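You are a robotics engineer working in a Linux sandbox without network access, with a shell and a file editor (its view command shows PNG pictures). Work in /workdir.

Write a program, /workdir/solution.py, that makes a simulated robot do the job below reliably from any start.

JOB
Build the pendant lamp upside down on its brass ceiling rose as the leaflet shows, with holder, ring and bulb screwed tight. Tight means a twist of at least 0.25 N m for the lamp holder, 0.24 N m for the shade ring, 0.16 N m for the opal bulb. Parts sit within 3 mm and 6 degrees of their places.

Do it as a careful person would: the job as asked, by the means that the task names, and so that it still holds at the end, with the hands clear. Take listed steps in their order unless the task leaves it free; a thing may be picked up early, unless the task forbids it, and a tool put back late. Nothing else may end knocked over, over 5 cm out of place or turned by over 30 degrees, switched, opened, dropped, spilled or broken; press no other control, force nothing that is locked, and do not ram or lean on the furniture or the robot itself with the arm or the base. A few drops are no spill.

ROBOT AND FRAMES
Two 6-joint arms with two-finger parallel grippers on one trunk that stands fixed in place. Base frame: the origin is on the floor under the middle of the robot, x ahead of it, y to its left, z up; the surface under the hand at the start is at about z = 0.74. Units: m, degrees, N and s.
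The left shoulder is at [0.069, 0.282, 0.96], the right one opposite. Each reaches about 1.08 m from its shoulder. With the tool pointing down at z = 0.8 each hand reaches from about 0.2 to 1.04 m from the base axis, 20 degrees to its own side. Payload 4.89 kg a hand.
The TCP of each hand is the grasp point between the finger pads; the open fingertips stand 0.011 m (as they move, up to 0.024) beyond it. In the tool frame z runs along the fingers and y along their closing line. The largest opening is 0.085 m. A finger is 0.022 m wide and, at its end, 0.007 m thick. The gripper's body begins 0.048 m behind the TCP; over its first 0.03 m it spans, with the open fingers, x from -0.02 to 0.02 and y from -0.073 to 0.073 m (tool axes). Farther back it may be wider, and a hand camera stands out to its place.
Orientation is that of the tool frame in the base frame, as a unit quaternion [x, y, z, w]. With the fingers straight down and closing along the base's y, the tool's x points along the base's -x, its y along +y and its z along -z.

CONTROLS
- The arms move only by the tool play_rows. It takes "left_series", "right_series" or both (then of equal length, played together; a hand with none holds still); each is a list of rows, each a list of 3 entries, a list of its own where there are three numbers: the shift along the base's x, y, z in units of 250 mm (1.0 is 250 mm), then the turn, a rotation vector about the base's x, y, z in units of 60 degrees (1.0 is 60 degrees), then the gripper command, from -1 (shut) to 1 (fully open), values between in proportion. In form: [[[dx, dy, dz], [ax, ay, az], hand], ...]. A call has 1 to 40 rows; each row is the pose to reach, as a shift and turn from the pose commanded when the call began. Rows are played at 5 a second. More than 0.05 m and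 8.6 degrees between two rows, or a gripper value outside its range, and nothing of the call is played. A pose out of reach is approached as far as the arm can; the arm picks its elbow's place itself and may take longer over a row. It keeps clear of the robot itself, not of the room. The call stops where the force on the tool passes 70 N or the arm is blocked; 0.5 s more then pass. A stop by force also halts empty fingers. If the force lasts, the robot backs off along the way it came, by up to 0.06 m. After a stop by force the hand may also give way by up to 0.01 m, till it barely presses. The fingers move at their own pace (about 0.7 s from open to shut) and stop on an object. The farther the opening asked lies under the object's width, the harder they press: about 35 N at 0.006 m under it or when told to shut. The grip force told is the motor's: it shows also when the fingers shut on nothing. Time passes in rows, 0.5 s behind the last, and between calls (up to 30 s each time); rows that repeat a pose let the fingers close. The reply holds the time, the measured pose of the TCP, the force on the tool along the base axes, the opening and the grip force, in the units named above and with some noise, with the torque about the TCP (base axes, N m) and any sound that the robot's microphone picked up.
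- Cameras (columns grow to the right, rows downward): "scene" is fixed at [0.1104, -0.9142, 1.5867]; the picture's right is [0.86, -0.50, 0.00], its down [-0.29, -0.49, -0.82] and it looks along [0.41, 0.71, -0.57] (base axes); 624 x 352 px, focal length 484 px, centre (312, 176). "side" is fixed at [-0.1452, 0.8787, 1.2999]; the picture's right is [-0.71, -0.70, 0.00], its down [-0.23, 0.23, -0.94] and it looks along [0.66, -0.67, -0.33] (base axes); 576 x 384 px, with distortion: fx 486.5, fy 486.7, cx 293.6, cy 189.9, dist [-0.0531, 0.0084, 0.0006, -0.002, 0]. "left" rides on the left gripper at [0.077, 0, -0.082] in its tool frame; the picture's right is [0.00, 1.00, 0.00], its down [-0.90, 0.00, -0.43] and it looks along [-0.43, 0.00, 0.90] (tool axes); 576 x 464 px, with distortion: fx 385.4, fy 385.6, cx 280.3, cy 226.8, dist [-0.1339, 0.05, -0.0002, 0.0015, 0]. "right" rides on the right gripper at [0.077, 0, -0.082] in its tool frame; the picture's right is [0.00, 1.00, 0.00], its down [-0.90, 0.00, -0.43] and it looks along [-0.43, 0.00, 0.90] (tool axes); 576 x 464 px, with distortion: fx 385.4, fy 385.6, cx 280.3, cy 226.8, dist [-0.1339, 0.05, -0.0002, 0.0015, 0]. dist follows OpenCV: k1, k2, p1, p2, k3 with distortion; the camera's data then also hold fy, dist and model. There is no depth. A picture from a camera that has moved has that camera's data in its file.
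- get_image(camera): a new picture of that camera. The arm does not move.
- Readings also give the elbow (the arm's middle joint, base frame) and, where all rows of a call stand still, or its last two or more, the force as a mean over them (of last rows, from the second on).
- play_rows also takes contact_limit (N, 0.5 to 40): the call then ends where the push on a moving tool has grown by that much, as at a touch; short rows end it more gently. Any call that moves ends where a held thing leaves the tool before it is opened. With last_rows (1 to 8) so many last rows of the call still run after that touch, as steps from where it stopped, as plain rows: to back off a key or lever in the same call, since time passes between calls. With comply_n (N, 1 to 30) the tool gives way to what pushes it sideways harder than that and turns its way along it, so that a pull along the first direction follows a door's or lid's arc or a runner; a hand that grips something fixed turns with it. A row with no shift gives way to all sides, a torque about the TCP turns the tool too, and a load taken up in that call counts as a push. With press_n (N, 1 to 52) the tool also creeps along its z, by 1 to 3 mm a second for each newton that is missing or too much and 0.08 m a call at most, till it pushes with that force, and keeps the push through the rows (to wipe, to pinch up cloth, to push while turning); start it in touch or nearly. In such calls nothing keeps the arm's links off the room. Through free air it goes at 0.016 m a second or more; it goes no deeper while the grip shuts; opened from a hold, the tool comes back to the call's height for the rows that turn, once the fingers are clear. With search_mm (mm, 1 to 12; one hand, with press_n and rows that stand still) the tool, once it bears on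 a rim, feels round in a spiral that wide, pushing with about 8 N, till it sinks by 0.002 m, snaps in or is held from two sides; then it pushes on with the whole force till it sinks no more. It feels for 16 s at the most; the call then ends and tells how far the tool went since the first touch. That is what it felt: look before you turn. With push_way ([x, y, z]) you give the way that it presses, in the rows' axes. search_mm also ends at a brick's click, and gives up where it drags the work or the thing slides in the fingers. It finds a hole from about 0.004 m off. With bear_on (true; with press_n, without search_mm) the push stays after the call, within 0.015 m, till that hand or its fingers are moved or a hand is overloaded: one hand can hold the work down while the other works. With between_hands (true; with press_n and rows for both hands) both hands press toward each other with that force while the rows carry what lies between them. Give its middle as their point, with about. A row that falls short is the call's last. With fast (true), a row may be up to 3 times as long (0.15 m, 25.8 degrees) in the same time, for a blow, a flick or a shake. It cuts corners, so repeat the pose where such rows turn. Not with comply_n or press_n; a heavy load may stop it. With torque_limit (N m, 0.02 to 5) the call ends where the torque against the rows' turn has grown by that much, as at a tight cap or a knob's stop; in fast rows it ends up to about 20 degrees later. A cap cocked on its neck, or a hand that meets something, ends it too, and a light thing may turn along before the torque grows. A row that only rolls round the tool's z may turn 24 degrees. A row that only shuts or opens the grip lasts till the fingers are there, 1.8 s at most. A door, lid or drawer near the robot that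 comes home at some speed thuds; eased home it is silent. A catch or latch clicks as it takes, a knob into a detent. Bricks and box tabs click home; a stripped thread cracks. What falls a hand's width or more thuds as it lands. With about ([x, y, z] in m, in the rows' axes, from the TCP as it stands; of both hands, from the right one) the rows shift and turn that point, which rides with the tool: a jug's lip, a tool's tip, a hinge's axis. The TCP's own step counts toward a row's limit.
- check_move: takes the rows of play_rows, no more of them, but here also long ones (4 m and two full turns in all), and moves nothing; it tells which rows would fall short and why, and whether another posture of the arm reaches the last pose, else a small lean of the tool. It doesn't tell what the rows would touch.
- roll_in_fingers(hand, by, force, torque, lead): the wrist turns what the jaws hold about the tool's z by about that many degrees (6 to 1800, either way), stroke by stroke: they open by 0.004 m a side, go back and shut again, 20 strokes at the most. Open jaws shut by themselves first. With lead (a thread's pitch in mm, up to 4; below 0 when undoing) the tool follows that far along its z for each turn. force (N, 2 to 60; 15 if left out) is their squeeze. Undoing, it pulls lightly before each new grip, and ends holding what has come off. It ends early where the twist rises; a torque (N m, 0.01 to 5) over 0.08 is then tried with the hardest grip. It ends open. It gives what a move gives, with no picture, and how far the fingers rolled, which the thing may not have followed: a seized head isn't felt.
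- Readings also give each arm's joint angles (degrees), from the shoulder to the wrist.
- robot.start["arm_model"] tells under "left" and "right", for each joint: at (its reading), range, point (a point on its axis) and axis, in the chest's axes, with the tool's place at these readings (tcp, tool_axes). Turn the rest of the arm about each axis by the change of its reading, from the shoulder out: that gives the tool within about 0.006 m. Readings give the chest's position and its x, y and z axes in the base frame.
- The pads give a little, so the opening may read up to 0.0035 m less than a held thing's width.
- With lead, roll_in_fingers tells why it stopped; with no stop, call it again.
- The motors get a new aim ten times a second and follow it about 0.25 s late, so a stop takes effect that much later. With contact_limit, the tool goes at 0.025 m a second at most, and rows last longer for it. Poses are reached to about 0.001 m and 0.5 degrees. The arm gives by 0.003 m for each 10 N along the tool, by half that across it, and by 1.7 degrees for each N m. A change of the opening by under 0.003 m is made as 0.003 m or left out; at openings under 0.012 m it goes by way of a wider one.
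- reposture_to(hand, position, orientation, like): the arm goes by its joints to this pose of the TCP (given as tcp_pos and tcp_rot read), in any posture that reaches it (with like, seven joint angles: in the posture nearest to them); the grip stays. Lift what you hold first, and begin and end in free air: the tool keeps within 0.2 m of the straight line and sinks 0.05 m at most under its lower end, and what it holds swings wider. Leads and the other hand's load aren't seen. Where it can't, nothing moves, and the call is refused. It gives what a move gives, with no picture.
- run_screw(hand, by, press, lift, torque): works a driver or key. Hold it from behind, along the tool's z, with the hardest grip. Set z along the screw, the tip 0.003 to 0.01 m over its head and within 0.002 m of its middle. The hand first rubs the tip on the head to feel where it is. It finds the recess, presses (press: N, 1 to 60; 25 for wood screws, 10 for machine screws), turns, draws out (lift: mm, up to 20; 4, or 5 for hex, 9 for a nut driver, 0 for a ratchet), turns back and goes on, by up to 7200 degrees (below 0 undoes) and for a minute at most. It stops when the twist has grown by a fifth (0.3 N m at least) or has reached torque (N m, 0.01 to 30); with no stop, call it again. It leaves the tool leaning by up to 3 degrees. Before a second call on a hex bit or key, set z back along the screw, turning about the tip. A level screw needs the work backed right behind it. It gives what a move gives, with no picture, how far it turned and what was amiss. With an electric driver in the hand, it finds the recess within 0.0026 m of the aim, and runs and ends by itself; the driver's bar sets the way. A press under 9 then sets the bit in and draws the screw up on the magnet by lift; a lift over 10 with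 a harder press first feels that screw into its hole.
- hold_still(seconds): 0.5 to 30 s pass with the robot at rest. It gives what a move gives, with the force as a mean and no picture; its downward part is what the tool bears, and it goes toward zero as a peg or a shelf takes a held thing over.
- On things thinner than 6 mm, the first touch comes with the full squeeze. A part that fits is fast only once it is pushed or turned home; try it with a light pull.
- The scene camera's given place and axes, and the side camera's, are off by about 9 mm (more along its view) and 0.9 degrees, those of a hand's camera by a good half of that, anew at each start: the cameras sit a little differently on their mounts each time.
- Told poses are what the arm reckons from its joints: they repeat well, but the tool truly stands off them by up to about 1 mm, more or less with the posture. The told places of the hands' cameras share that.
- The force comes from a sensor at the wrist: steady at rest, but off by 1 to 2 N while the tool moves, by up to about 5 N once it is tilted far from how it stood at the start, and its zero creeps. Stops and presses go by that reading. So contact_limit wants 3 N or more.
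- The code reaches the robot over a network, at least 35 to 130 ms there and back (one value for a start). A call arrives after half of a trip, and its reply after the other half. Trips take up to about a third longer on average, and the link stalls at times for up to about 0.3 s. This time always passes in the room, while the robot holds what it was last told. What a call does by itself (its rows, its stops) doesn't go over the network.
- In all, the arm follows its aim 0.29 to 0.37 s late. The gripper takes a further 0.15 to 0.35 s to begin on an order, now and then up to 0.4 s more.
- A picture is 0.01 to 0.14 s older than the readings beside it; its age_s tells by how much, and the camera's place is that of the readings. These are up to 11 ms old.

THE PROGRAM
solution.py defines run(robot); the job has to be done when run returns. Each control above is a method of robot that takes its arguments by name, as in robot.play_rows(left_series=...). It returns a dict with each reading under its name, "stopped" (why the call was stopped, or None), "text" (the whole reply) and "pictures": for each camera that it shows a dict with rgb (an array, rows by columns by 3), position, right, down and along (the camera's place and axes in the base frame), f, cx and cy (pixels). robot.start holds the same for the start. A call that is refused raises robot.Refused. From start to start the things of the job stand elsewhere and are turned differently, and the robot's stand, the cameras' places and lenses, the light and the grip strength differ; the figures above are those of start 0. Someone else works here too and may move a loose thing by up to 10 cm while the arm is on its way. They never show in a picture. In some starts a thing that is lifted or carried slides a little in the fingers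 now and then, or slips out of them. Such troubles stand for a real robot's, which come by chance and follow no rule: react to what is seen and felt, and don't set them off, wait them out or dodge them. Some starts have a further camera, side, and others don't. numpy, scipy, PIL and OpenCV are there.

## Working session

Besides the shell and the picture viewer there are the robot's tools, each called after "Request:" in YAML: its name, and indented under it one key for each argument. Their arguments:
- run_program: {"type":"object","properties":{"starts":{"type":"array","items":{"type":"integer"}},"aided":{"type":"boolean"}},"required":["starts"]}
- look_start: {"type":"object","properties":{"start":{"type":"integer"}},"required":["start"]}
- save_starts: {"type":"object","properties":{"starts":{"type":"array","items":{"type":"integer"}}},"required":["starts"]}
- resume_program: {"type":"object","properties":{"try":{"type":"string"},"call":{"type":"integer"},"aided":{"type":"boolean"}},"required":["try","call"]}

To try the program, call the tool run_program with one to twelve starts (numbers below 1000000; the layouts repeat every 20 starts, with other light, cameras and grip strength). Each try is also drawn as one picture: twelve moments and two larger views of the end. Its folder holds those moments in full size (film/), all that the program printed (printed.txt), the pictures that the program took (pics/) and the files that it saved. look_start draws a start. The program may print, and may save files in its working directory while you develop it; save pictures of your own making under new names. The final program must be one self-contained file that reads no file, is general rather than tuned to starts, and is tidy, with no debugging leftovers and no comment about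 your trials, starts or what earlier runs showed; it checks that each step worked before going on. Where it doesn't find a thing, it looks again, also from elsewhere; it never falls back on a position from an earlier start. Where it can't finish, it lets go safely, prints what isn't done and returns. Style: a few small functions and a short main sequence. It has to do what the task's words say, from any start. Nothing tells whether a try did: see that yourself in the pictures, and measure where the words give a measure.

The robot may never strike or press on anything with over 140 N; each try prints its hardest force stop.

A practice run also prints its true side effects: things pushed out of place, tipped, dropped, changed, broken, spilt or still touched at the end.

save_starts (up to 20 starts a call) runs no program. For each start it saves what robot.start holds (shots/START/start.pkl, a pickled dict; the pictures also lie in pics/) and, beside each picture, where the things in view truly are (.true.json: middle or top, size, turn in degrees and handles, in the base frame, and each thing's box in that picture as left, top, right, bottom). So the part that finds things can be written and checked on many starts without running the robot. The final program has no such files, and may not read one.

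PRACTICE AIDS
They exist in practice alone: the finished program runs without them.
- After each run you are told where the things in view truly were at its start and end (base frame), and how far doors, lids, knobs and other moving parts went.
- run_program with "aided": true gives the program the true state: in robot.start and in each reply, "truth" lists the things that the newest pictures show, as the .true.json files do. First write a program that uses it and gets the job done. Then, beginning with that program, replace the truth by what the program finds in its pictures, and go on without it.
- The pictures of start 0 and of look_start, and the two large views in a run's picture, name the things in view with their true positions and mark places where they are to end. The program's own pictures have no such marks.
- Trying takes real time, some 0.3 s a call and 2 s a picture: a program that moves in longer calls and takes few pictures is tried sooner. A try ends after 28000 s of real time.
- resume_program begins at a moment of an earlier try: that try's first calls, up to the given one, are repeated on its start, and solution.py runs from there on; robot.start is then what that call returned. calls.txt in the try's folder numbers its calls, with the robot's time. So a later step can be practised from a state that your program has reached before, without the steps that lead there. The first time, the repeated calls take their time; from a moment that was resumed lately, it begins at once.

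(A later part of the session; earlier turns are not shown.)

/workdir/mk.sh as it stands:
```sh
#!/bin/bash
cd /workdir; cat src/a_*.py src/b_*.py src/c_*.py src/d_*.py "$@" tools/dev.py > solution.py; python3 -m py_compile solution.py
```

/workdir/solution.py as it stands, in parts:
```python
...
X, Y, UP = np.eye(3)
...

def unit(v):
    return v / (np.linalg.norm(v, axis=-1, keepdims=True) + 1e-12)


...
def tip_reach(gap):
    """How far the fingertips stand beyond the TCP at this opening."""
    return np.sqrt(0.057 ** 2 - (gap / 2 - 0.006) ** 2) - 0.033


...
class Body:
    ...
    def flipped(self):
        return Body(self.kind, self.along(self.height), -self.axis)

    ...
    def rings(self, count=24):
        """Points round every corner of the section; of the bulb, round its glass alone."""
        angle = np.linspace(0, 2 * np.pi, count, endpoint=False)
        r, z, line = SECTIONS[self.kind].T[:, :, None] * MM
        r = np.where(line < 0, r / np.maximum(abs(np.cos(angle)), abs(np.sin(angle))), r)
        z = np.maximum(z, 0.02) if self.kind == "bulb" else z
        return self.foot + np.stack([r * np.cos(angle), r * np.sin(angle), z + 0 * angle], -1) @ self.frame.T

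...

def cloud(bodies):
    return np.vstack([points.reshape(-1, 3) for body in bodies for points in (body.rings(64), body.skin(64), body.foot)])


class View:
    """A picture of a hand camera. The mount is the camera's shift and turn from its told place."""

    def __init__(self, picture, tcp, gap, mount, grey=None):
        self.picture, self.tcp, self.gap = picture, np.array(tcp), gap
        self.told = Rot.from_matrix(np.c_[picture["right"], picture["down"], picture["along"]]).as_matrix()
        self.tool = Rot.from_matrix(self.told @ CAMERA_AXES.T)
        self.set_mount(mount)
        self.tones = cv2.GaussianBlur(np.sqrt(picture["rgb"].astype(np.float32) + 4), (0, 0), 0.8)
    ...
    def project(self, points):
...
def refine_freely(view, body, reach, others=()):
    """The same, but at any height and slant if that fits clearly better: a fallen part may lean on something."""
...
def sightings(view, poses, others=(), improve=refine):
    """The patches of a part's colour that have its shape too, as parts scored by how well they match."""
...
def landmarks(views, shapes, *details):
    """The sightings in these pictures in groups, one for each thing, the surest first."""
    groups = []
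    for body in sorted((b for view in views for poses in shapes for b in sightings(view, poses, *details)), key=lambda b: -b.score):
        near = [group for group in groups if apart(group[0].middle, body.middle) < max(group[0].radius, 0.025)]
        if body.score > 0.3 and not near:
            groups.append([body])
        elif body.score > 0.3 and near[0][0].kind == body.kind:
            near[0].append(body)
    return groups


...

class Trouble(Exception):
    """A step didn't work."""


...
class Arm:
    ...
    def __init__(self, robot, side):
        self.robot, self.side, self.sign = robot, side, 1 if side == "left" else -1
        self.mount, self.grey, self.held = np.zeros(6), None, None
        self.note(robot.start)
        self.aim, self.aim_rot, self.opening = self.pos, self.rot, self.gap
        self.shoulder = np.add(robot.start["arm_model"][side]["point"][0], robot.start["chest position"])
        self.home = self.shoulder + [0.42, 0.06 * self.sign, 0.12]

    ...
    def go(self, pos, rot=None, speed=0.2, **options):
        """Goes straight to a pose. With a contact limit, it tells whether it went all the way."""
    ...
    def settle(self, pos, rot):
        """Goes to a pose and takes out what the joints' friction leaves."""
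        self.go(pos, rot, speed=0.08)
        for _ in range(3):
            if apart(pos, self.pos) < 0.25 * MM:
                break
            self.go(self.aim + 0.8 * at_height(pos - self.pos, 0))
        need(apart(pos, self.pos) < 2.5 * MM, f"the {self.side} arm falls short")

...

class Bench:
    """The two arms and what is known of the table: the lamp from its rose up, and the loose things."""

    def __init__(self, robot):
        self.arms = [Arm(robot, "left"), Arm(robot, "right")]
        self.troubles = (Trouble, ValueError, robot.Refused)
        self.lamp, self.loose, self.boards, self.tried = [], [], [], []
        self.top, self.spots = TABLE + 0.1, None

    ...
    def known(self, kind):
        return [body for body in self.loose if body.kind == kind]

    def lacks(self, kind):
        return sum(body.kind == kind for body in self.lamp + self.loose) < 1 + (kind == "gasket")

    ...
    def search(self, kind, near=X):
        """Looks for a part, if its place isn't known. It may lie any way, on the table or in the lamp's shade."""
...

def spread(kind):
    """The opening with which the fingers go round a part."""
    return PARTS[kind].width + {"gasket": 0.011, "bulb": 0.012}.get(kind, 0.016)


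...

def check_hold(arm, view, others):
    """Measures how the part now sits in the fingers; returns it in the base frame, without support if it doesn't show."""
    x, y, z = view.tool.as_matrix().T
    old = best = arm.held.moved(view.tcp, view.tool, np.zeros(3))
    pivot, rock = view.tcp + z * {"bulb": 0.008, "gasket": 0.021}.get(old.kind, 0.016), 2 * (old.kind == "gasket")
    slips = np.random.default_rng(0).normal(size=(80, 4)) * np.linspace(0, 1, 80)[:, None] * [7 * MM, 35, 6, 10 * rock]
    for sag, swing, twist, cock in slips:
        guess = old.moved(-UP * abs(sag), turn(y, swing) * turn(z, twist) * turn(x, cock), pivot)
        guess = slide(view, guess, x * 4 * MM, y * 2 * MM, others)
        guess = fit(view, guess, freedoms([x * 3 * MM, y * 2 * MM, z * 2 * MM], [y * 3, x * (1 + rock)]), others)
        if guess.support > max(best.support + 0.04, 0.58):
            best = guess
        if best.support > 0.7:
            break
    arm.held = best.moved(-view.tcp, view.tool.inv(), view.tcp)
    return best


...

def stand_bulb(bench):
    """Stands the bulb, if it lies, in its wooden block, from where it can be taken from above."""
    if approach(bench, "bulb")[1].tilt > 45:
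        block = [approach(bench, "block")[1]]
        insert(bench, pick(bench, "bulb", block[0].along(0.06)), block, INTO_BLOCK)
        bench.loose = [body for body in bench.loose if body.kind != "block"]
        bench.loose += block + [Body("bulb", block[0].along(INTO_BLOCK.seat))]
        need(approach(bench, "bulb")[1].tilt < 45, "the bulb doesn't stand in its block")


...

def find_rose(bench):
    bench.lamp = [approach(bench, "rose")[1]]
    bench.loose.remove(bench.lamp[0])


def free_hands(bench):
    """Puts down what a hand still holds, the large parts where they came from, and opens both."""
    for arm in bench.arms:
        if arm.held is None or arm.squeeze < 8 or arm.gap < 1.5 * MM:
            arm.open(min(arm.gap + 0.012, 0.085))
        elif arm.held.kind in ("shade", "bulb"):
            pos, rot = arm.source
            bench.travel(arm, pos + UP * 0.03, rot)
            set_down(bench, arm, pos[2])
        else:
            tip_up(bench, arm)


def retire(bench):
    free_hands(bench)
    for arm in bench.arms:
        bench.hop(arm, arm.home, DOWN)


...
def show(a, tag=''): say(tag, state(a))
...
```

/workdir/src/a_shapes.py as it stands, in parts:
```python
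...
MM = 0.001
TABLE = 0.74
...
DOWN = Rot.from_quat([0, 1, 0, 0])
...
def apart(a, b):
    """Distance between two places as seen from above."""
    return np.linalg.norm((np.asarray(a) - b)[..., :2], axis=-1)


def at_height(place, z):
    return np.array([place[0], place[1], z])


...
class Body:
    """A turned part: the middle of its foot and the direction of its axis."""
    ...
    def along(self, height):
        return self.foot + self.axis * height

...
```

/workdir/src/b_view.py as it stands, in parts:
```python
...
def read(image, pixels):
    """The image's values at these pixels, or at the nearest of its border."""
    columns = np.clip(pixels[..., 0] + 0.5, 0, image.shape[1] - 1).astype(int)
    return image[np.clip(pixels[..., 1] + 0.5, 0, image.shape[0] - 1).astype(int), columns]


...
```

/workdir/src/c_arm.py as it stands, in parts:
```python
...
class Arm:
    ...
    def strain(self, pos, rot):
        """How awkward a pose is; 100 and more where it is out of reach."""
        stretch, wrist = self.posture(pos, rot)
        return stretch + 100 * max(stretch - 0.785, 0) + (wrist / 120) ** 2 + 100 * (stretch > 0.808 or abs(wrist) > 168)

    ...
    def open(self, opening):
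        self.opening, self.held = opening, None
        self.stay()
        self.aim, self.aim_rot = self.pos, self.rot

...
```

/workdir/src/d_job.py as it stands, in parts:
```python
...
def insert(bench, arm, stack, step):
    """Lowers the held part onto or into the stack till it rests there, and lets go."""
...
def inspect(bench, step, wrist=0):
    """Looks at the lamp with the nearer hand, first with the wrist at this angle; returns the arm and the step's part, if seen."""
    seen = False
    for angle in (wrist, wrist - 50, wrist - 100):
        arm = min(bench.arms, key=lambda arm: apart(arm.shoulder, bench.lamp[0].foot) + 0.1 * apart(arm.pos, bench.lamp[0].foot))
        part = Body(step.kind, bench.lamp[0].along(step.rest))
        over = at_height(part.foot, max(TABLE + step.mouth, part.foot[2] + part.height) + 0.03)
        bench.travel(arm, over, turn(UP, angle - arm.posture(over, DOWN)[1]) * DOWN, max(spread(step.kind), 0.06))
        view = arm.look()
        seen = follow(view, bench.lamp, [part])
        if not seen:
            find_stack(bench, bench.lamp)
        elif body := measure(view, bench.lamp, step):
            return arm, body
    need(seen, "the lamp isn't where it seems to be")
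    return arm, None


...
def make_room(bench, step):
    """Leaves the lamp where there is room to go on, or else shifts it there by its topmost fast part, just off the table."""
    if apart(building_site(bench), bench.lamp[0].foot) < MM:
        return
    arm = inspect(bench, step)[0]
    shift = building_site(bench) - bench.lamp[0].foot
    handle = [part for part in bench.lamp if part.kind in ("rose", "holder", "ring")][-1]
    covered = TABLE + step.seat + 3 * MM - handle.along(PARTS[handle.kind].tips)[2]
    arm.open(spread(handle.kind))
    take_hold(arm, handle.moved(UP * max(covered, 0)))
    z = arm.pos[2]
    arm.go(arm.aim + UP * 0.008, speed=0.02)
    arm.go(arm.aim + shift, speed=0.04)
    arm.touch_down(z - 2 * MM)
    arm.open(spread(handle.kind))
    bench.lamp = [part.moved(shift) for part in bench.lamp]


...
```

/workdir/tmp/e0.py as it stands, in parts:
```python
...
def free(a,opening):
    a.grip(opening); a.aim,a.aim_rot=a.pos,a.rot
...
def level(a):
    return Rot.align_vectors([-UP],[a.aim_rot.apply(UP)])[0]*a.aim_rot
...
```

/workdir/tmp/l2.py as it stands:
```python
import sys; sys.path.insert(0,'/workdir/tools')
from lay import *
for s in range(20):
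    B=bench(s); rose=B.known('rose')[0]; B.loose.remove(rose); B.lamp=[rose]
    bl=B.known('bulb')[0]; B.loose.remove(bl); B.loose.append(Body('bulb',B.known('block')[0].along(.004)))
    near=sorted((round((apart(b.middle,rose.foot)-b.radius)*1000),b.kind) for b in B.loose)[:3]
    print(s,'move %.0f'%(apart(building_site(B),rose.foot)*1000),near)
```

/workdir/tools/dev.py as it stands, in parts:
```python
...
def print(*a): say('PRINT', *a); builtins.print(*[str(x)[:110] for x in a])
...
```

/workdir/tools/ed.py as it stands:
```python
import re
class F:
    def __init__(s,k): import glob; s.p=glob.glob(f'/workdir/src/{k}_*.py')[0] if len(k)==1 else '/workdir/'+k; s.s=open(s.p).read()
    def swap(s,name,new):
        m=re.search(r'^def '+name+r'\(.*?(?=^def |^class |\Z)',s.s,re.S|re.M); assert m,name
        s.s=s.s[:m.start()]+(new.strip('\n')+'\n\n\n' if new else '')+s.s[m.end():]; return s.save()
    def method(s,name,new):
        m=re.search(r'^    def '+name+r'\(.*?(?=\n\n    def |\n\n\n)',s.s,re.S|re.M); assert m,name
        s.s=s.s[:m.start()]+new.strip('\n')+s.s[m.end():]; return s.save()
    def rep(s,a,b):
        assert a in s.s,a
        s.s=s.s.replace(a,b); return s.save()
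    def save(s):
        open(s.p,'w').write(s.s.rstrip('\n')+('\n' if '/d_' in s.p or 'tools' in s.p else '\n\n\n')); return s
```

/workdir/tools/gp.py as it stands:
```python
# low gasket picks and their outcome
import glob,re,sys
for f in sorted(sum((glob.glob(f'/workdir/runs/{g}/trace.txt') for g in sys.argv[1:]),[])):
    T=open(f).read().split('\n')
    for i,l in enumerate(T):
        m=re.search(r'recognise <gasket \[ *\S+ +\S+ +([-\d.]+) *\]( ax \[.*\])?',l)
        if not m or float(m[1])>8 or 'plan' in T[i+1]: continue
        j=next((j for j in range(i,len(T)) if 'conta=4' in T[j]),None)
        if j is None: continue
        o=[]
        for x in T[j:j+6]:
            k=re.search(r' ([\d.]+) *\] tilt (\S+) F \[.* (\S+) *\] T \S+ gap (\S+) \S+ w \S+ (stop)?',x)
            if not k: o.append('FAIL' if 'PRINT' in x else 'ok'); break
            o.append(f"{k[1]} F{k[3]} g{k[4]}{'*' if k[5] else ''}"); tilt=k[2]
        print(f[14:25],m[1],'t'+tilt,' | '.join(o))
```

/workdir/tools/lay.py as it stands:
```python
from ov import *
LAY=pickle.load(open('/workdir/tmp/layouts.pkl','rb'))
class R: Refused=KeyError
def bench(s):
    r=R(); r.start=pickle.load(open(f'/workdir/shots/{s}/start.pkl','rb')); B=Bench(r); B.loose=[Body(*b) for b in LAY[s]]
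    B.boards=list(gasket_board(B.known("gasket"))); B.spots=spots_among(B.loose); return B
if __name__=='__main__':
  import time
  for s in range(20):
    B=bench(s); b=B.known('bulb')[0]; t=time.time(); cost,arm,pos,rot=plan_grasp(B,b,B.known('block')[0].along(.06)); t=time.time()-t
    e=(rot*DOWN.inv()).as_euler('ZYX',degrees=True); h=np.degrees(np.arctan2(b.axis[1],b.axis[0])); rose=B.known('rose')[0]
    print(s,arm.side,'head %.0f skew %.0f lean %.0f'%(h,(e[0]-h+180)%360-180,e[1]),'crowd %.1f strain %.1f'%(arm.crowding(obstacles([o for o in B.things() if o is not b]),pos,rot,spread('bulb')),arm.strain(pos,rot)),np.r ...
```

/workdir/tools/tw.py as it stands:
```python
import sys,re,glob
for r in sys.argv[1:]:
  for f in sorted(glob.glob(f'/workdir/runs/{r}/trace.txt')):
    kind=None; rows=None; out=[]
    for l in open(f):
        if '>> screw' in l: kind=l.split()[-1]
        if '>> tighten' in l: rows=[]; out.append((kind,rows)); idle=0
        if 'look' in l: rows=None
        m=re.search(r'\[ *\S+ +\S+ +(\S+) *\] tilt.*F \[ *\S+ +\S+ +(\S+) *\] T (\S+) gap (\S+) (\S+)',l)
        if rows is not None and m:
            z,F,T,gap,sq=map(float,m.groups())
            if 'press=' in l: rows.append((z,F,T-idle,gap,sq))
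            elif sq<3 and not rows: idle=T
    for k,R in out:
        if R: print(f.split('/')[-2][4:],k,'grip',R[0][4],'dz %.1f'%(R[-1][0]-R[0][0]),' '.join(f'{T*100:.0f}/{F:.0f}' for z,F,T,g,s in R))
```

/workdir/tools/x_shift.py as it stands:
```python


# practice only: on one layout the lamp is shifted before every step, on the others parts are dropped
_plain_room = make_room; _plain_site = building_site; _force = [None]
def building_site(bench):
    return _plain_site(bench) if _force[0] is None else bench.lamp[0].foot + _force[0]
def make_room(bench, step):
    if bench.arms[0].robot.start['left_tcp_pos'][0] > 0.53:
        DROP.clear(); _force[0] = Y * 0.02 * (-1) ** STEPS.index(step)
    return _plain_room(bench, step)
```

View /workdir/runs/036_start49/film.png

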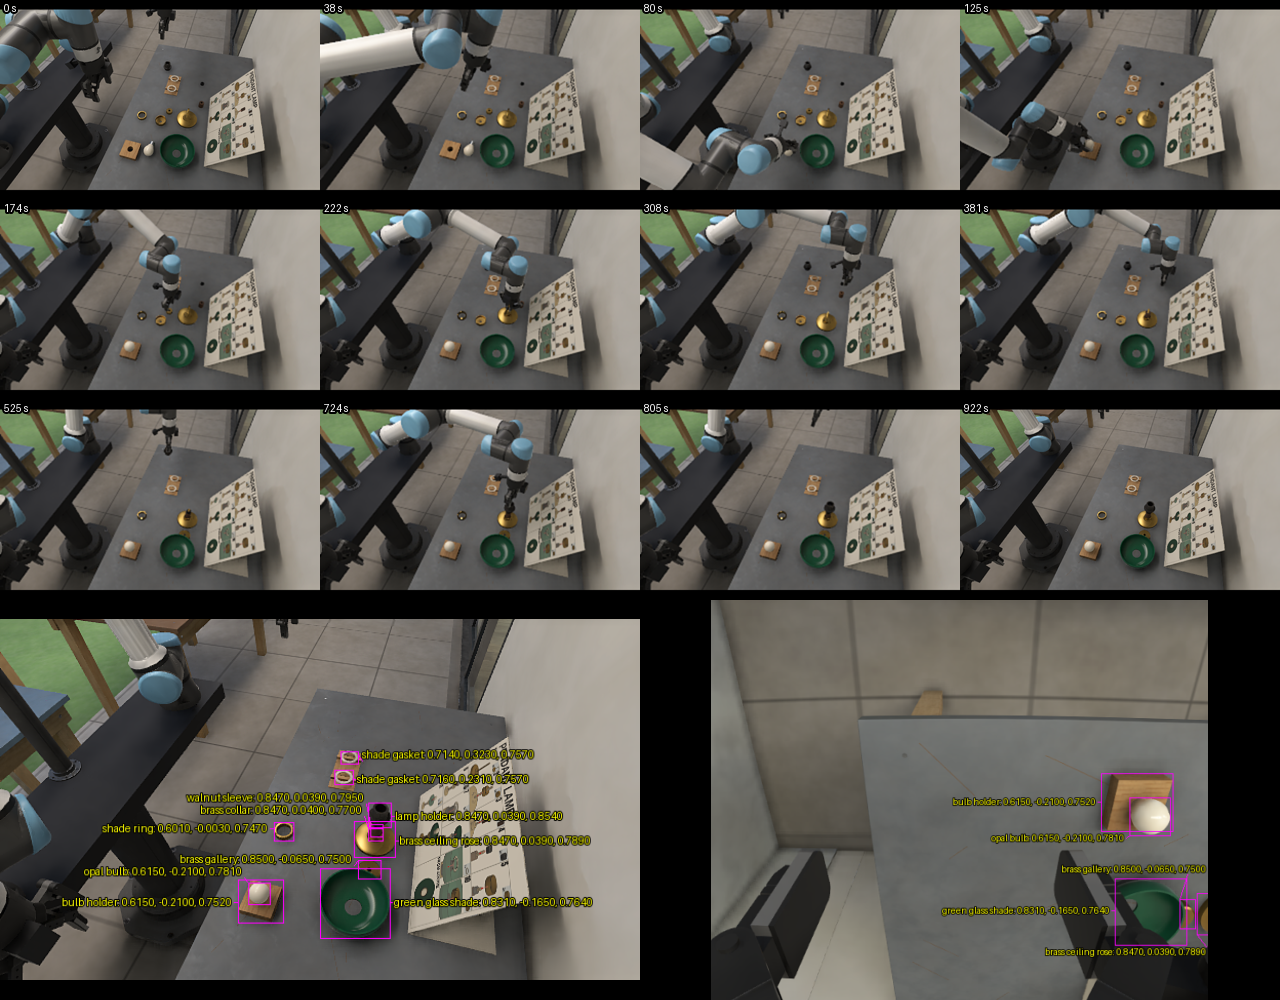

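```bash
cd /workdir && n=$(grep -n "falls short" runs/036_start49/trace.txt | head -1 | cut -d: -f1); sed -n "$((n-16)),$((n+1))p" runs/036_start49/trace.txt | cut -c1-190; n=$(grep -n "test drop ring" runs/036_start63/trace.txt | head -1 | cut -d: -f1); sed -n "$n,\$p" runs/036_start63/trace.txt | grep -v "play\|look" | cut -c1-190 | head -30; python3 tools/gp.py '036*'
```

```text
834     play 509 conta=8 r [838.9  35.1 920.9] tilt 0.3 F [ 0.6 -0.2  1. ] T 0.03 gap 59.9 0.0 w -49.8  right hand out of reach, approached as far as the arm can: row 1 (row 1: joint 3 at it
834   look 83
834   follow True <rose [846.5  39.5   0. ] s0.00>
834   measure None None
837     play 511  r [821.7  24.8 920.2] tilt 0.2 F [ 1.1 -0.9  0.4] T 0.02 gap 59.9 0.0 w -99.6  
838     play 512 conta=8 r [839.8  35.8 919.9] tilt 0.3 F [ 0.8 -1.   0.9] T 0.02 gap 59.9 0.0 w -99.7  right hand out of reach, approached as far as the arm can: row 1 (row 1: joint 3 at it
838   look 84
838   follow True <rose [846.2  39.7   0. ] s0.00>
838   measure None None
838   site [ 0. 20.  0.] <rose [846.2  39.7   0. ] s0.00> {'holder': 65, 'bulb': 340, 'ring': 249, 'gasket': 313, 'shade': 204, 'block': 340}
840     play 514  r [839.7  35.6 919.7] tilt 0.3 F [ 0.6 -1.   1.1] T 0.01 gap 25.2 0.1 w -99.7  
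840 >> take_hold right
841     play 515  r [839.7  35.6 919.7] tilt 0.3 F [ 0.6 -1.   0.9] T 0.01 gap 25.2 0.0 w -99.7  right hand out of reach, approached as far as the arm can: row 1 (row 1: joint 3 at its end (
842     play 516  r [840.9  36.4 919. ] tilt 0.6 F [ 0.7 -0.2  1.5] T 0.02 gap 25.2 0.1 w -99.7  right hand out of reach, approached as far as the arm can: row 1 (row 1: joint 3 at its end (
843     play 517  r [841.7  36.8 917.8] tilt 0.7 F [ 0.6 -0.5  0.6] T 0.02 gap 25.2 0.2 w -99.7  right hand out of reach, approached as far as the arm can: row 1 (row 1: joint 3 at its end (
844     play 518  r [843.6  38.4 918.1] tilt 1.2 F [ 0.4 -0.7  0.3] T 0.03 gap 25.2 0.1 w -99.8  
844 PRINT Trouble: the right arm falls short.
844 >> free_hands
834 PRINT Trouble: test drop ring.
834 >> free_hands
838 >> fit_part ring
842   follow True <rose [742.7  59.5   0. ] s0.00>
842   measure None None
844   follow True <rose [742.6  59.5   0. ] s0.00>
844   measure None None
847   follow True <rose [742.3  59.5   0. ] s0.00>
847   measure None None
872   site [-21. 300.   0.] <rose [742.3  59.5   0. ] s0.00> {'ring': 11, 'bulb': 233, 'block': 232}
883   follow True <rose [742.8  59.6   0. ] s0.00>
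883   measure None None
886   follow True <rose [742.9  60.3   0. ] s0.00>
886   measure None None
888   follow True <rose [742.4  59.2   0. ] s0.00>
888   measure None None
888   site [ -6. 300.   0.] <rose [742.4  59.2   0. ] s0.00> {'ring': 11, 'bulb': 232, 'block': 232}
890 >> take_hold left
894 PRINT Trouble: the fingers met something on their way to the holder.
894 >> free_hands
897 >> fit_part ring
902   follow True <rose [742.8  59.5   0. ] s0.00>
902   measure None None
904   follow True <rose [742.6  59.3   0. ] s0.00>
904   measure None None
907   follow True <rose [742.3  59.4   0. ] s0.00>
907   measure None None
907   site [-16. 300.   0.] <rose [742.3  59.4   0. ] s0.00> {'ring': 11, 'bulb': 233, 'block': 232}
912   follow True <rose [742.8  59.7   0. ] s0.00>
912   measure None None
036_start63 0.4 t0.6 764.7 F0.8 g19.6* | 764.8 F0.8 g10.1 | 764.8 F0.3 g10.1 | 824.4 F-0.5 g10.1 | ok
```

```bash
cd /workdir && cat > tmp/e2.py <<'EOF'
import sys; sys.path.insert(0,'tools')
from ed import F
d=F('d')
d.rep('''    """Leaves the lamp where there is room to go on, or else shifts it there by its topmost fast part, just off the table."""
    if apart(building_site(bench), bench.lamp[0].foot) < MM:
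''','''    """Shifts the lamp, just off the table, to where there is room to go on, if need be and if the fingers get at it."""
    blocked = bench.lamp[-1].kind == "gallery" or any(body.foot[2] > TABLE + 0.07 for body in bench.loose)
    if blocked or apart(building_site(bench), bench.lamp[0].foot) < MM:
''')
d.rep('''        arm = min(bench.arms, key=lambda arm: apart(arm.shoulder, bench.lamp[0].foot) + 0.1 * apart(arm.pos, bench.lamp[0].foot))
        part = Body(step.kind, bench.lamp[0].along(step.rest))
        over = at_height(part.foot, max(TABLE + step.mouth, part.foot[2] + part.height) + 0.03)
''','''        part = Body(step.kind, bench.lamp[0].along(step.rest))
        over = at_height(part.foot, max(TABLE + step.mouth, part.foot[2] + part.height) + 0.03)
        arm = min(bench.arms, key=lambda arm: (arm.strain(over, DOWN) > 100, apart(arm.shoulder, over) + 0.1 * apart(arm.pos, over)))
''')
EOF
python3 tmp/e2.py; grep -n "blocked\|arm.strain(over, DOWN)" src/d_job.py; ./mk.sh tools/x_drop.py tools/x_shift.py
```

```text
360:        arm = min(bench.arms, key=lambda arm: (arm.strain(over, DOWN) > 100, apart(arm.shoulder, over) + 0.1 * apart(arm.pos, over)))
494:    blocked = bench.lamp[-1].kind == "gallery" or any(body.foot[2] > TABLE + 0.07 for body in bench.loose)
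495:    if blocked or apart(building_site(bench), bench.lamp[0].foot) < MM:
```

Request:
run_program:
  starts: [63,49]
  aided: true

```text
start 63: the program ran to its end; ended at 1326 s after 744 calls; force stops 0; side effects: none; picture: runs/037_start63/film.png
truly, at the start (base frame, m): brass ceiling rose middle [0.744, 0.062, 0.789], turned -100.0 degrees; brass collar middle [0.868, 0.211, 0.748], turned 37.0 degrees; walnut sleeve middle [0.754, 0.272, 0.757], turned 164.0 degrees; knurled spacer middle [0.607, 0.228, 0.747], turned 69.0 degrees; brass gallery middle [0.919, 0.026, 0.75], turned -158.0 degrees; shade gasket middle [0.911, 0.392, 0.757], turned -105.0 degrees; shade gasket middle [0.887, 0.303, 0.757], turned -105.0 degrees; green glass shade middle [0.808, -0.246, 0.764], turned 176.0 degrees; lamp holder middle [0.672, 0.387, 0.768], turned -110.0 degrees; shade ring middle [0.607, 0.002, 0.747], turned -55.0 degrees; opal bulb middle [0.679, -0.275, 0.761], turned 1.0 degrees; bulb holder middle [0.665, -0.16, 0.752], turned -90.0 degrees
truly, at the end (base frame, m): brass ceiling rose middle [0.736, 0.059, 0.789], turned -180.0 degrees; brass collar middle [0.737, 0.059, 0.77], turned -93.0 degrees; walnut sleeve middle [0.737, 0.059, 0.795], turned 83.0 degrees; knurled spacer middle [0.737, 0.06, 0.819], turned -22.0 degrees; brass gallery middle [0.737, 0.06, 0.836], turned 131.0 degrees; shade gasket middle [0.736, 0.06, 0.864], turned 17.0 degrees; shade gasket middle [0.736, 0.06, 0.856], turned -21.0 degrees; green glass shade middle [0.735, 0.06, 0.882], turned 126.0 degrees; lamp holder middle [0.736, 0.059, 0.857], turned 117.0 degrees; shade ring middle [0.736, 0.059, 0.873], turned -168.0 degrees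; opal bulb middle [0.736, 0.059, 0.904], turned 119.0 degrees
Trouble: test drop gasket.
Trouble: test drop gasket.
Trouble: the fingers didn't get hold of the gasket.
Trouble: the left arm stopped in row 4 (left hand): the held thing left the tool; the commanded pose is now th
Trouble: test drop ring.
The lamp is built.

start 49: the program ran to its end; ended at 1294 s after 789 calls; force stops 0; side effects: none; picture: runs/037_start49/film.png
truly, at the start (base frame, m): brass ceiling rose middle [0.844, 0.04, 0.789], turned -80.0 degrees; brass collar middle [0.74, 0.065, 0.748], turned -88.0 degrees; walnut sleeve middle [0.907, 0.153, 0.757], turned 52.0 degrees; knurled spacer middle [0.894, 0.332, 0.747], turned 36.0 degrees; brass gallery middle [0.71, -0.01, 0.75], turned -29.0 degrees; shade gasket middle [0.714, 0.323, 0.757], turned -89.0 degrees; shade gasket middle [0.716, 0.231, 0.757], turned -89.0 degrees; green glass shade middle [0.831, -0.164, 0.764], turned -91.0 degrees; lamp holder middle [0.642, 0.419, 0.768], turned 179.0 degrees; shade ring middle [0.601, -0.003, 0.747], turned 83.0 degrees; opal bulb middle [0.702, -0.182, 0.76], turned 32.0 degrees; gasket holder middle [0.715, 0.277, 0.747], turned -89.0 degrees; bulb holder middle [0.615, -0.21, 0.752], turned -90.0 degrees
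truly, at the end (base frame, m): brass ceiling rose middle [0.837, 0.022, 0.789], turned -144.0 degrees; brass collar middle [0.837, 0.023, 0.77], turned -141.0 degrees; walnut sleeve middle [0.837, 0.023, 0.795], turned -28.0 degrees; knurled spacer middle [0.837, 0.023, 0.819], turned -40.0 degrees; brass gallery middle [0.837, 0.022, 0.836], turned -85.0 degrees; shade gasket middle [0.836, 0.023, 0.864], turned 119.0 degrees; shade gasket middle [0.837, 0.022, 0.856], turned 120.0 degrees; green glass shade middle [0.836, 0.023, 0.882], turned 176.0 degrees; lamp holder middle [0.837, 0.022, 0.857], turned -19.0 degrees; shade ring middle [0.837, 0.022, 0.873], turned 104.0 degrees; opal bulb middle [0.837, 0.022, 0.904], turned 163.0 degrees; bulb holder middle [0.615, -0.209, 0.752], turned -90.0 degrees
The lamp is built.
```

```bash
cd /workdir && rm -rf old/src8 && cp -r src old/src8 && cat src/a_*.py src/b_*.py src/c_*.py src/d_*.py > tmp/final.py && awk 'length>120{print FILENAME":"FNR": "length": "$0}' src/*.py; python3 - <<'EOF'
import ast,re
s=open('/workdir/tmp/final.py').read(); t=ast.parse(s)
for n in ast.walk(t):
    if isinstance(n,(ast.FunctionDef,ast.ClassDef)) and len(re.findall(r'\b'+n.name+r'\b',s))<2: print('unused',n.name)
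    if isinstance(n,ast.FunctionDef):
        loads={x.id for x in ast.walk(n) if isinstance(x,ast.Name) and isinstance(x.ctx,ast.Load)}
        for v in {x.id for x in ast.walk(n) if isinstance(x,ast.Name) and isinstance(x.ctx,ast.Store)}|{a.arg for a in n.args.args}:
            if v not in loads and v not in('_','self'): print('unused var',n.name,v)
at={x.attr for x in ast.walk(t) if isinstance(x,ast.Attribute) and isinstance(x.ctx,ast.Store)}-{x.attr for x in ast.walk(t) if isinstance(x,ast.Attribute) and isinstance(x.ctx,ast.Load)}
print(at)
EOF
python3 tools/gp.py '037*'; python3 tools/tw.py '037*' | tail; grep -n "didn't get hold" -B12 runs/037_start63/trace.txt | cut -c1-170
```

```text
src/a_shapes.py:157: 124:             return steps[i, 1] * (away * np.cos(angle - bearing) - section[i, 0]) > steps[i, 0] * (local[2] - section[i, 1])
src/a_shapes.py:184: 121:     return np.vstack([points.reshape(-1, 3) for body in bodies for points in (body.rings(64), body.skin(64), body.foot)])
src/b_view.py:36: 130:         finger = (0.011, [(pad, tip), (pad + 0.013 + 2 * margin, tip), (pad, tip - 0.04), (pad + 0.019 + 2 * margin, tip - 0.04)])
src/b_view.py:37: 143:         links = (0.016, [(pad + 0.001, tip - 0.039), (pad + 0.034 + 2 * margin, tip - 0.043), (0.075, -0.05), (min(pad + 0.001, 0.02), -0.05)])
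src/b_view.py:203: 123:     return free if differs and free.support > level.support + 0.1 and cloud([free])[:, 2].min() > TABLE - 6 * MM else level
src/b_view.py:234: 132:     for body in sorted((b for view in views for poses in shapes for b in sightings(view, poses, *details)), key=lambda b: -b.score):
src/b_view.py:245: 121:     seen = [(i, b.view, b.along(0.015), b.view.project(b.along(0.015))) for i, group in enumerate(groups) for b in group]
src/b_view.py:256: 127:     things = [group[0].moved(at_height(place - group[0].foot[:2], 0)) for group, place in zip(groups, best[6:].reshape(-1, 2))]
src/c_arm.py:16: 126:     return np.r_[finger, np.multiply(finger, [1, -1, 1, 1]), trunk, [(0, 0, z, 0.042) for z in (-0.13, -0.165, -0.2, -0.242)]]
src/c_arm.py:51: 122:         return np.linalg.norm(np.cross(joint, across)), np.degrees(np.arctan2(np.cross(link, back) @ ahead, -link @ back))
src/c_arm.py:57: 125:         centres = np.r_[pos + rot.apply(balls[:, :3]), self.shoulder + joint + self.sign * np.outer([0, 0.07, 0.14], across)]
src/c_arm.py:65: 121:         return stretch + 100 * max(stretch - 0.785, 0) + (wrist / 120) ** 2 + 100 * (stretch > 0.808 or abs(wrist) > 168)
src/c_arm.py:100: 124:             way = [(self.in_reach(at_height(self.aim, height), self.aim_rot) - self.aim, np.zeros(3)) for height in heights]
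src/d_job.py:42: 134:         x, z, ys = [(0.62, 0.45, (0.24, 0.42, 0.06)), (0.72, 0.38, (0.5, 0.32, 0.14, -0.04)), (0.52, 0.38, (0.48, 0.26, 0.02))][sweep]
src/d_job.py:54: 122:             if self.lacks(body.kind) and all(apart(other.middle, body.middle) > 0.035 for other in self.known(body.kind)):
src/d_job.py:71: 125:             groups += landmarks(views, shapes, self.lamp + [body for body in self.loose if body.kind != kind], refine_freely)
src/d_job.py:138: 128:             yield centre - rot.apply(UP) * beyond, rot, cost + (40 - lean) / 8 + 8 * abs(askew) + 6 * (bool(flip) == round_head)
src/d_job.py:147: 126:         yield tips - rot.apply(UP) * tip_reach(part.width), rot, abs(lean) / (1 if thin else 5) - 200 * rot.apply(Y * side)[2]
src/d_job.py:172: 134:     found = [refine_freely(view, guess, 8 * MM, others) for guess in [body] + [body.flipped()] * (body.kind in ("gallery", "holder"))]
src/d_job.py:229: 131:     spot = bench.spots[np.argmax(np.minimum(tree.query(bench.spots)[0], 0.1) - 0.2 * abs(apart(bench.spots, arm.shoulder) - 0.62))]
src/d_job.py:233: 125:         cost = arm.strain(pos, rot) + arm.crowding(tree, pos, rot, spread(arm.held.kind)) + (rot * arm.rot.inv()).magnitude()
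src/d_job.py:251: 122:     """Measures how the part now sits in the fingers; returns it in the base frame, without support if it doesn't show."""
src/d_job.py:284: 121:         best = max((new for view in views for new in sightings(view, [widest])), key=lambda new: new.score, default=None)
src/d_job.py:314: 128:         if view.tool.apply(UP)[2] < -0.88 or apart(seen[0].foot, stack[0].foot) > 3 * MM:  # a slanting look places it less well
src/d_job.py:348: 129:         found += [refine_freely(view, Body(step.kind, lamp[0].along(step.mouth - 0.007), axis), 3 * MM, lamp) for axis in slants]
src/d_job.py:355: 131:     """Looks at the lamp with the nearer hand, first with the wrist at this angle; returns the arm and the step's part, if seen."""
src/d_job.py:360: 133:         arm = min(bench.arms, key=lambda arm: (arm.strain(over, DOWN) > 100, apart(arm.shoulder, over) + 0.1 * apart(arm.pos, over)))
src/d_job.py:434: 122:         arm.go(at_height(arm.aim, TABLE + step.seat + body.height + tip_reach(arm.opening)), speed=0.01, contact_limit=12)
src/d_job.py:475: 122:     """A place to which the lamp has a free way, that the arms reach well and where the shade hangs over no loose part."""
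set()
037_start63 -0.2 t0.8 764.7 F0.9 g18.8* | 764.8 F0.9 g10.1 | 764.8 F0.7 g10.1 | 824.9 F0. g10.1 | ok
start49 holder grip 37.2 dz -0.3 14/9 16/9 21/11 27/11 33/13 35/12 40/14
start49 ring grip 37.0 dz -1.5 13/10 -2/8 16/9 25/11 26/10 33/14 38/14
start49 bulb grip 17.7 dz -0.2 15/7 20/9 22/10 26/10
start63 holder grip 29.6 dz -0.1 18/10 24/9 29/10 30/12 29/11 36/13 39/13
start63 ring grip 30.0 dz -0.4 26/10 28/10 32/10 30/11 36/10 40/13
start63 bulb grip 17.4 dz -0.2 15/10 18/10 19/10 25/11 26/12
540-701   plan <gasket [868.1 302.3  10.8] ax [-0.17 -0.26  0.95] s1.00> left cost 8.1 [-16.  -5.  17.] [  0.68 -10.55]
541-709     play 399  l [859.2 275.2 950.8] tilt 17.9 F [-0.2 -1.   0.9] T -0.01 gap 19.3 0.1 w -10.9  
542-715     play 400 conta=8 l [859.4 274.6 818.2] tilt 18.0 F [ 0.4 -0.2  1. ] T 0.01 gap 19.3 0.0 w -10.9  
543-715   look 60
544-715   recognise <gasket [866.1 302.   13.9] ax [-0.13 -0.29  0.95] s0.90> 0.91
545-716     play 402  l [857.4 273.8 798.1] tilt 18.6 F [-0.2 -0.8  1.2] T 0.0 gap 19.3 0.0 w -9.8  
546-717     play 403  l [858.7 273.5 798.4] tilt 18.6 F [-0.4 -0.5  1.4] T -0.01 gap 19.3 0.1 w -9.8  
547-718     play 404  l [857.4 273.8 797.9] tilt 18.6 F [-0.1 -0.2  1.5] T -0.01 gap 19.3 0.1 w -9.8  
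548-719     play 405  l [857.5 273.8 797.9] tilt 18.6 F [-0.1 -0.4  1.5] T -0.01 gap 19.3 0.0 w -9.8  
549-722     play 406 conta=4 l [857.4 273.3 770.8] tilt 18.6 F [ 0.6 -0.6  1.2] T 0.02 gap 19.3 0.0 w -9.8 stop 11 (left): the force on the tool changed by as much as was
550-724     play 407  l [857.5 272.8 773. ] tilt 18.6 F [-0.8 -2.5  5.2] T 0.04 gap 0.0 19.9 w -9.8  
551-725     play 408  l [857.5 272.9 773. ] tilt 18.6 F [-0.4 -2.   5.4] T 0.05 gap 0.0 19.5 w -9.8  
552:725 PRINT Trouble: the fingers didn't get hold of the gasket.
```

```bash
cd /workdir && cp old/src8/* src/ && cat > tmp/e3.py <<'EOF'
import sys; sys.path.insert(0,'tools')
from ed import F
def wrap(f, before, after, indent):
    f.rep(before+' '+after, before+'\n'+' '*indent+after)
a=F('a')
a.rep('''            return steps[i, 1] * (away * np.cos(angle - bearing) - section[i, 0]) > steps[i, 0] * (local[2] - section[i, 1])
''','''            outward, upward = away * np.cos(angle - bearing) - section[i, 0], local[2] - section[i, 1]
            return steps[i, 1] * outward > steps[i, 0] * upward
''')
a.rep('''def cloud(bodies):
''','''def cloud(bodies):
    """Points all over these parts."""
''')
wrap(a,'for body in bodies','for points in (body.rings(64)',22)
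a.rep('def unit(v):','# ---- Shapes\n\ndef unit(v):')
b=F('b')
b.rep('class View:','# ---- Seeing\n\nclass View:')
wrap(b,'(pad + 0.013 + 2 * margin, tip),','(pad, tip - 0.04)',26)
wrap(b,'tip - 0.043),','(0.075, -0.05)',25)
b.rep('''    return free if differs and free.support > level.support + 0.1 and cloud([free])[:, 2].min() > TABLE - 6 * MM else level
''','''    possible = cloud([free])[:, 2].min() > TABLE - 6 * MM
    return free if differs and possible and free.support > level.support + 0.1 else level
''')
b.rep('''    groups = []
    for body in sorted((b for view in views for poses in shapes for b in sightings(view, poses, *details)), key=lambda b: -b.score):
''','''    groups, seen = [], [body for view in views for poses in shapes for body in sightings(view, poses, *details)]
    for body in sorted(seen, key=lambda body: -body.score):
''')
wrap(b,'b.view.project(b.along(0.015)))','for i, group',12)
wrap(b,'group[0].foot[:2], 0))','for group, place',14)
c=F('c')
c.rep('class Trouble(','# ---- The arms\n\nclass Trouble(')
c.rep('''    return np.r_[finger, np.multiply(finger, [1, -1, 1, 1]), trunk, [(0, 0, z, 0.042) for z in (-0.13, -0.165, -0.2, -0.242)]]
''','''    wrist = [(0, 0, z, 0.042) for z in (-0.13, -0.165, -0.2, -0.242)]
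    return np.r_[finger, np.multiply(finger, [1, -1, 1, 1]), trunk, wrist]
''')
c.rep('''        return np.linalg.norm(np.cross(joint, across)), np.degrees(np.arctan2(np.cross(link, back) @ ahead, -link @ back))
''','''        wrist = np.degrees(np.arctan2(np.cross(link, back) @ ahead, -link @ back))
        return np.linalg.norm(np.cross(joint, across)), wrist
''')
wrap(c,'pos + rot.apply(balls[:, :3]),','self.shoulder + joint',24)
c.rep('''        return stretch + 100 * max(stretch - 0.785, 0) + (wrist / 120) ** 2 + 100 * (stretch > 0.808 or abs(wrist) > 168)
''','''        beyond = stretch > 0.808 or abs(wrist) > 168
        return stretch + 100 * max(stretch - 0.785, 0) + (wrist / 120) ** 2 + 100 * beyond
''')
wrap(c,'- self.aim, np.zeros(3))','for height in heights]',19)
d=F('d')
d.rep('class Bench:','# ---- Finding the things\n\nclass Bench:')
d.rep('def spread(kind):','# ---- Taking parts up\n\ndef spread(kind):')
d.rep('def check_hold(','# ---- Fitting parts\n\ndef check_hold(')
wrap(d,'(0.24, 0.42, 0.06)),','(0.72, 0.38',20)
wrap(d,'0.14, -0.04)),','(0.52, 0.38',20)
d.rep('''            if self.lacks(body.kind) and all(apart(other.middle, body.middle) > 0.035 for other in self.known(body.kind)):
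''','''            new = all(apart(other.middle, body.middle) > 0.035 for other in self.known(body.kind))
            if new and self.lacks(body.kind):
''')
d.rep('''            groups += landmarks(views, shapes, self.lamp + [body for body in self.loose if body.kind != kind], refine_freely)
''','''            others = self.lamp + [body for body in self.loose if body.kind != kind]
            groups += landmarks(views, shapes, others, refine_freely)
''')
d.rep('''            yield centre - rot.apply(UP) * beyond, rot, cost + (40 - lean) / 8 + 8 * abs(askew) + 6 * (bool(flip) == round_head)
''','''            cost += (40 - lean) / 8 + 8 * abs(askew) + 6 * (bool(flip) == round_head)
            yield centre - rot.apply(UP) * beyond, rot, cost
''')
d.rep('''        yield tips - rot.apply(UP) * tip_reach(part.width), rot, abs(lean) / (1 if thin else 5) - 200 * rot.apply(Y * side)[2]
''','''        cost = abs(lean) / (1 if thin else 5) - 200 * rot.apply(Y * side)[2]
        yield tips - rot.apply(UP) * tip_reach(part.width), rot, cost
''')
d.rep('''    found = [refine_freely(view, guess, 8 * MM, others) for guess in [body] + [body.flipped()] * (body.kind in ("gallery", "holder"))]
''','''    guesses = [body, body.flipped()] if body.kind in ("gallery", "holder") else [body]
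    found = [refine_freely(view, guess, 8 * MM, others) for guess in guesses]
''')
d.rep('''    spot = bench.spots[np.argmax(np.minimum(tree.query(bench.spots)[0], 0.1) - 0.2 * abs(apart(bench.spots, arm.shoulder) - 0.62))]
''','''    room = np.minimum(tree.query(bench.spots)[0], 0.1)
    spot = bench.spots[np.argmax(room - 0.2 * abs(apart(bench.spots, arm.shoulder) - 0.62))]
''')
d.rep('''spread(arm.held.kind)) + (rot * arm.rot.inv()).magnitude()
        options.append((cost - most / 5, pos, rot))''','''spread(arm.held.kind))
        options.append((cost + (rot * arm.rot.inv()).magnitude() - most / 5, pos, rot))''')
d.rep("Measures how the part now sits in the fingers; returns it in the base frame, without support if it doesn't show.","Measures how the part now sits in the fingers; returns it in the base frame, without support if unseen.")
d.rep('''        best = max((new for view in views for new in sightings(view, [widest])), key=lambda new: new.score, default=None)
''','''        seen = [new for view in views for new in sightings(view, [widest])]
        best = max(seen, key=lambda new: new.score, default=None)
''')
d.rep('''        if view.tool.apply(UP)[2] < -0.88 or apart(seen[0].foot, stack[0].foot) > 3 * MM:  # a slanting look places it less well
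''','''        steep = view.tool.apply(UP)[2] < -0.88  # a slanting look places it less well
        if steep or apart(seen[0].foot, stack[0].foot) > 3 * MM:
''')
wrap(d,'axis), 3 * MM, lamp)','for axis in slants]',18)
d.rep("Looks at the lamp with the nearer hand, first with the wrist at this angle; returns the arm and the step's part, if seen.","Looks at the lamp, first with the wrist at this angle; returns the arm and the step's part, if seen.")
wrap(d,'(arm.strain(over, DOWN) > 100,','apart(arm.shoulder, over)',47)
d.rep('''    for _ in range(3):
        arm.go(at_height(arm.aim, TABLE + step.seat + body.height + tip_reach(arm.opening)), speed=0.01, contact_limit=12)
''','''    home = TABLE + step.seat + body.height + tip_reach(arm.opening)
    for _ in range(3):
        arm.go(at_height(arm.aim, home), speed=0.01, contact_limit=12)
''')
d.rep("A place to which the lamp has a free way, that the arms reach well and where the shade hangs over no loose part.","A place that the lamp can get to, that the arms reach well and where it bars the way to no loose part.")
# the main sequence last, after its helpers
import re
m=re.search(r'^def fit_part\(.*?(?=^def )',d.s,re.S|re.M); fp=m.group(0); d.rep(fp,'')
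d.rep('def stand_bulb(','# ---- The job\n\ndef stand_bulb(')
d.rep('def free_hands(',fp+'def free_hands(')
d.rep('def find_rose(bench):\n','def find_rose(bench):\n    """Takes a close look at the rose, on which the lamp is built."""\n')
d.rep('def retire(bench):\n','def retire(bench):\n    """Takes both hands away, empty."""\n')
d.rep('self.mount' if False else '"""Puts down what a hand still holds, the large parts where they came from, and opens both."""','"""Puts down what a hand still holds, glass where it came from, and opens both."""')
c=F('c'); c.rep('self.mount, self.grey, self.held = np.zeros(6), None, None','self.mount, self.grey, self.held, self.source = np.zeros(6), None, None, None')
EOF
python3 tmp/e3.py && awk 'length>120{print FILENAME":"FNR}' src/*.py; cat > final.sh <<'EOF'
#!/bin/bash
cd /workdir; cat src/a_*.py src/b_*.py src/c_*.py src/d_*.py > solution.py; python3 -m py_compile solution.py; wc -l solution.py; md5sum solution.py
EOF
chmod +x final.sh; ./final.sh; diff <(cat old/src8/[a-d]_*.py) solution.py | grep -c '^>'
```

```text
1216 solution.py
a3df08a1653851eaf4a249c1a1565172  solution.py
101
```

```bash
cd /workdir && md5sum solution.py && diff <(cat old/src8/[a-d]_*.py) solution.py | grep '^>' | cut -c1-140; python3 tmp/l2.py | head -4
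```

```text
a3df08a1653851eaf4a249c1a1565172  solution.py
> # ---- Shapes
> 
>             outward, upward = away * np.cos(angle - bearing) - section[i, 0], local[2] - section[i, 1]
>             return steps[i, 1] * outward > steps[i, 0] * upward
>     """Points all over these parts."""
>     return np.vstack([points.reshape(-1, 3) for body in bodies
>                       for points in (body.rings(64), body.skin(64), body.foot)])
> 
> # ---- Seeing
>         finger = (0.011, [(pad, tip), (pad + 0.013 + 2 * margin, tip),
>                           (pad, tip - 0.04), (pad + 0.019 + 2 * margin, tip - 0.04)])
>         links = (0.016, [(pad + 0.001, tip - 0.039), (pad + 0.034 + 2 * margin, tip - 0.043),
>                          (0.075, -0.05), (min(pad + 0.001, 0.02), -0.05)])
>     possible = cloud([free])[:, 2].min() > TABLE - 6 * MM
>     return free if differs and possible and free.support > level.support + 0.1 else level
>     groups, seen = [], [body for view in views for poses in shapes for body in sightings(view, poses, *details)]
>     for body in sorted(seen, key=lambda body: -body.score):
>     seen = [(i, b.view, b.along(0.015), b.view.project(b.along(0.015)))
>             for i, group in enumerate(groups) for b in group]
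>     things = [group[0].moved(at_height(place - group[0].foot[:2], 0))
>               for group, place in zip(groups, best[6:].reshape(-1, 2))]
> # ---- The arms
> 
>     wrist = [(0, 0, z, 0.042) for z in (-0.13, -0.165, -0.2, -0.242)]
>     return np.r_[finger, np.multiply(finger, [1, -1, 1, 1]), trunk, wrist]
>         self.mount, self.grey, self.held, self.source = np.zeros(6), None, None, None
>         wrist = np.degrees(np.arctan2(np.cross(link, back) @ ahead, -link @ back))
>         return np.linalg.norm(np.cross(joint, across)), wrist
>         centres = np.r_[pos + rot.apply(balls[:, :3]),
>                         self.shoulder + joint + self.sign * np.outer([0, 0.07, 0.14], across)]
>         beyond = stretch > 0.808 or abs(wrist) > 168
>         return stretch + 100 * max(stretch - 0.785, 0) + (wrist / 120) ** 2 + 100 * beyond
>             way = [(self.in_reach(at_height(self.aim, height), self.aim_rot) - self.aim, np.zeros(3))
>                    for height in heights]
> # ---- Finding the things
> 
>         x, z, ys = [(0.62, 0.45, (0.24, 0.42, 0.06)),
>                     (0.72, 0.38, (0.5, 0.32, 0.14, -0.04)),
>                     (0.52, 0.38, (0.48, 0.26, 0.02))][sweep]
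>             new = all(apart(other.middle, body.middle) > 0.035 for other in self.known(body.kind))
>             if new and self.lacks(body.kind):
>             others = self.lamp + [body for body in self.loose if body.kind != kind]
>             groups += landmarks(views, shapes, others, refine_freely)
> # ---- Taking parts up
> 
>             cost += (40 - lean) / 8 + 8 * abs(askew) + 6 * (bool(flip) == round_head)
>             yield centre - rot.apply(UP) * beyond, rot, cost
>         cost = abs(lean) / (1 if thin else 5) - 200 * rot.apply(Y * side)[2]
>         yield tips - rot.apply(UP) * tip_reach(part.width), rot, cost
>     guesses = [body, body.flipped()] if body.kind in ("gallery", "holder") else [body]
>     found = [refine_freely(view, guess, 8 * MM, others) for guess in guesses]
>     room = np.minimum(tree.query(bench.spots)[0], 0.1)
>     spot = bench.spots[np.argmax(room - 0.2 * abs(apart(bench.spots, arm.shoulder) - 0.62))]
>         cost = arm.strain(pos, rot) + arm.crowding(tree, pos, rot, spread(arm.held.kind))
>         options.append((cost + (rot * arm.rot.inv()).magnitude() - most / 5, pos, rot))
> # ---- Fitting parts
> 
>     """Measures how the part now sits in the fingers; returns it in the base frame, without support if unseen."""
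>         seen = [new for view in views for new in sightings(view, [widest])]
>         best = max(seen, key=lambda new: new.score, default=None)
>         steep = view.tool.apply(UP)[2] < -0.88  # a slanting look places it less well
>         if steep or apart(seen[0].foot, stack[0].foot) > 3 * MM:
>         found += [refine_freely(view, Body(step.kind, lamp[0].along(step.mouth - 0.007), axis), 3 * MM, lamp)
>                   for axis in slants]
>     """Looks at the lamp, first with the wrist at this angle; returns the arm and the step's part, if seen."""
>         arm = min(bench.arms, key=lambda arm: (arm.strain(over, DOWN) > 100,
>                                                apart(arm.shoulder, over) + 0.1 * apart(arm.pos, over)))
>     home = TABLE + step.seat + body.height + tip_reach(arm.opening)
>         arm.go(at_height(arm.aim, home), speed=0.01, contact_limit=12)
> # ---- The job
>     """A place that the lamp can get to, that the arms reach well and where it bars the way to no loose part."""
>     """Takes a close look at the rose, on which the lamp is built."""
> def fit_part(bench, step):
>     """One step of the leaflet, checked with the camera. A second try first sees how far the first has come."""
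>     body = inspect(bench, step)[1] if bench.tried else None
>     if body is None or body.foot[2] > TABLE + step.rest + 2.5 * MM:
>         if body:
>             bench.loose.append(body)
>         else:
>             bench.search(step.kind)
>             make_room(bench, step)
>             if step.kind == "bulb":
>                 stand_bulb(bench)
>         arm = fetch(bench, step.kind, bench.lamp[0].along(step.mouth + 0.03))
>         try:
>             insert(bench, arm, bench.lamp, step)
>         finally:
>             bench.top = max(bench.top, TABLE + step.mouth + Body(step.kind, UP).height)
>     if step.twist:
>         screw(bench, step)
>     arm, body = inspect(bench, step)
>     if step.kind == "gasket" and body and body.foot[2] > TABLE + step.seat + 2 * MM:
>         press_home(bench, arm, body, step)
>         body = inspect(bench, step)[1]
>     need(body and body.foot[2] < TABLE + step.seat + 2.5 * MM, f"the {step.kind} isn't on its seat")
>     bench.lamp.append(Body(step.kind, bench.lamp[0].along(step.seat)))
>     bench.top = cloud(bench.lamp)[:, 2].max()
> 
> 
>     """Puts down what a hand still holds, glass where it came from, and opens both."""
>     """Takes both hands away, empty."""
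0 move 0 [(133, 'shade'), (142, 'gasket'), (150, 'gallery')]
1 move 0 [(103, 'gallery'), (105, 'collar'), (160, 'gasket')]
2 move 27 [(95, 'block'), (111, 'bulb'), (156, 'shade')]
3 move 0 [(124, 'ring'), (151, 'gallery'), (175, 'collar')]
```

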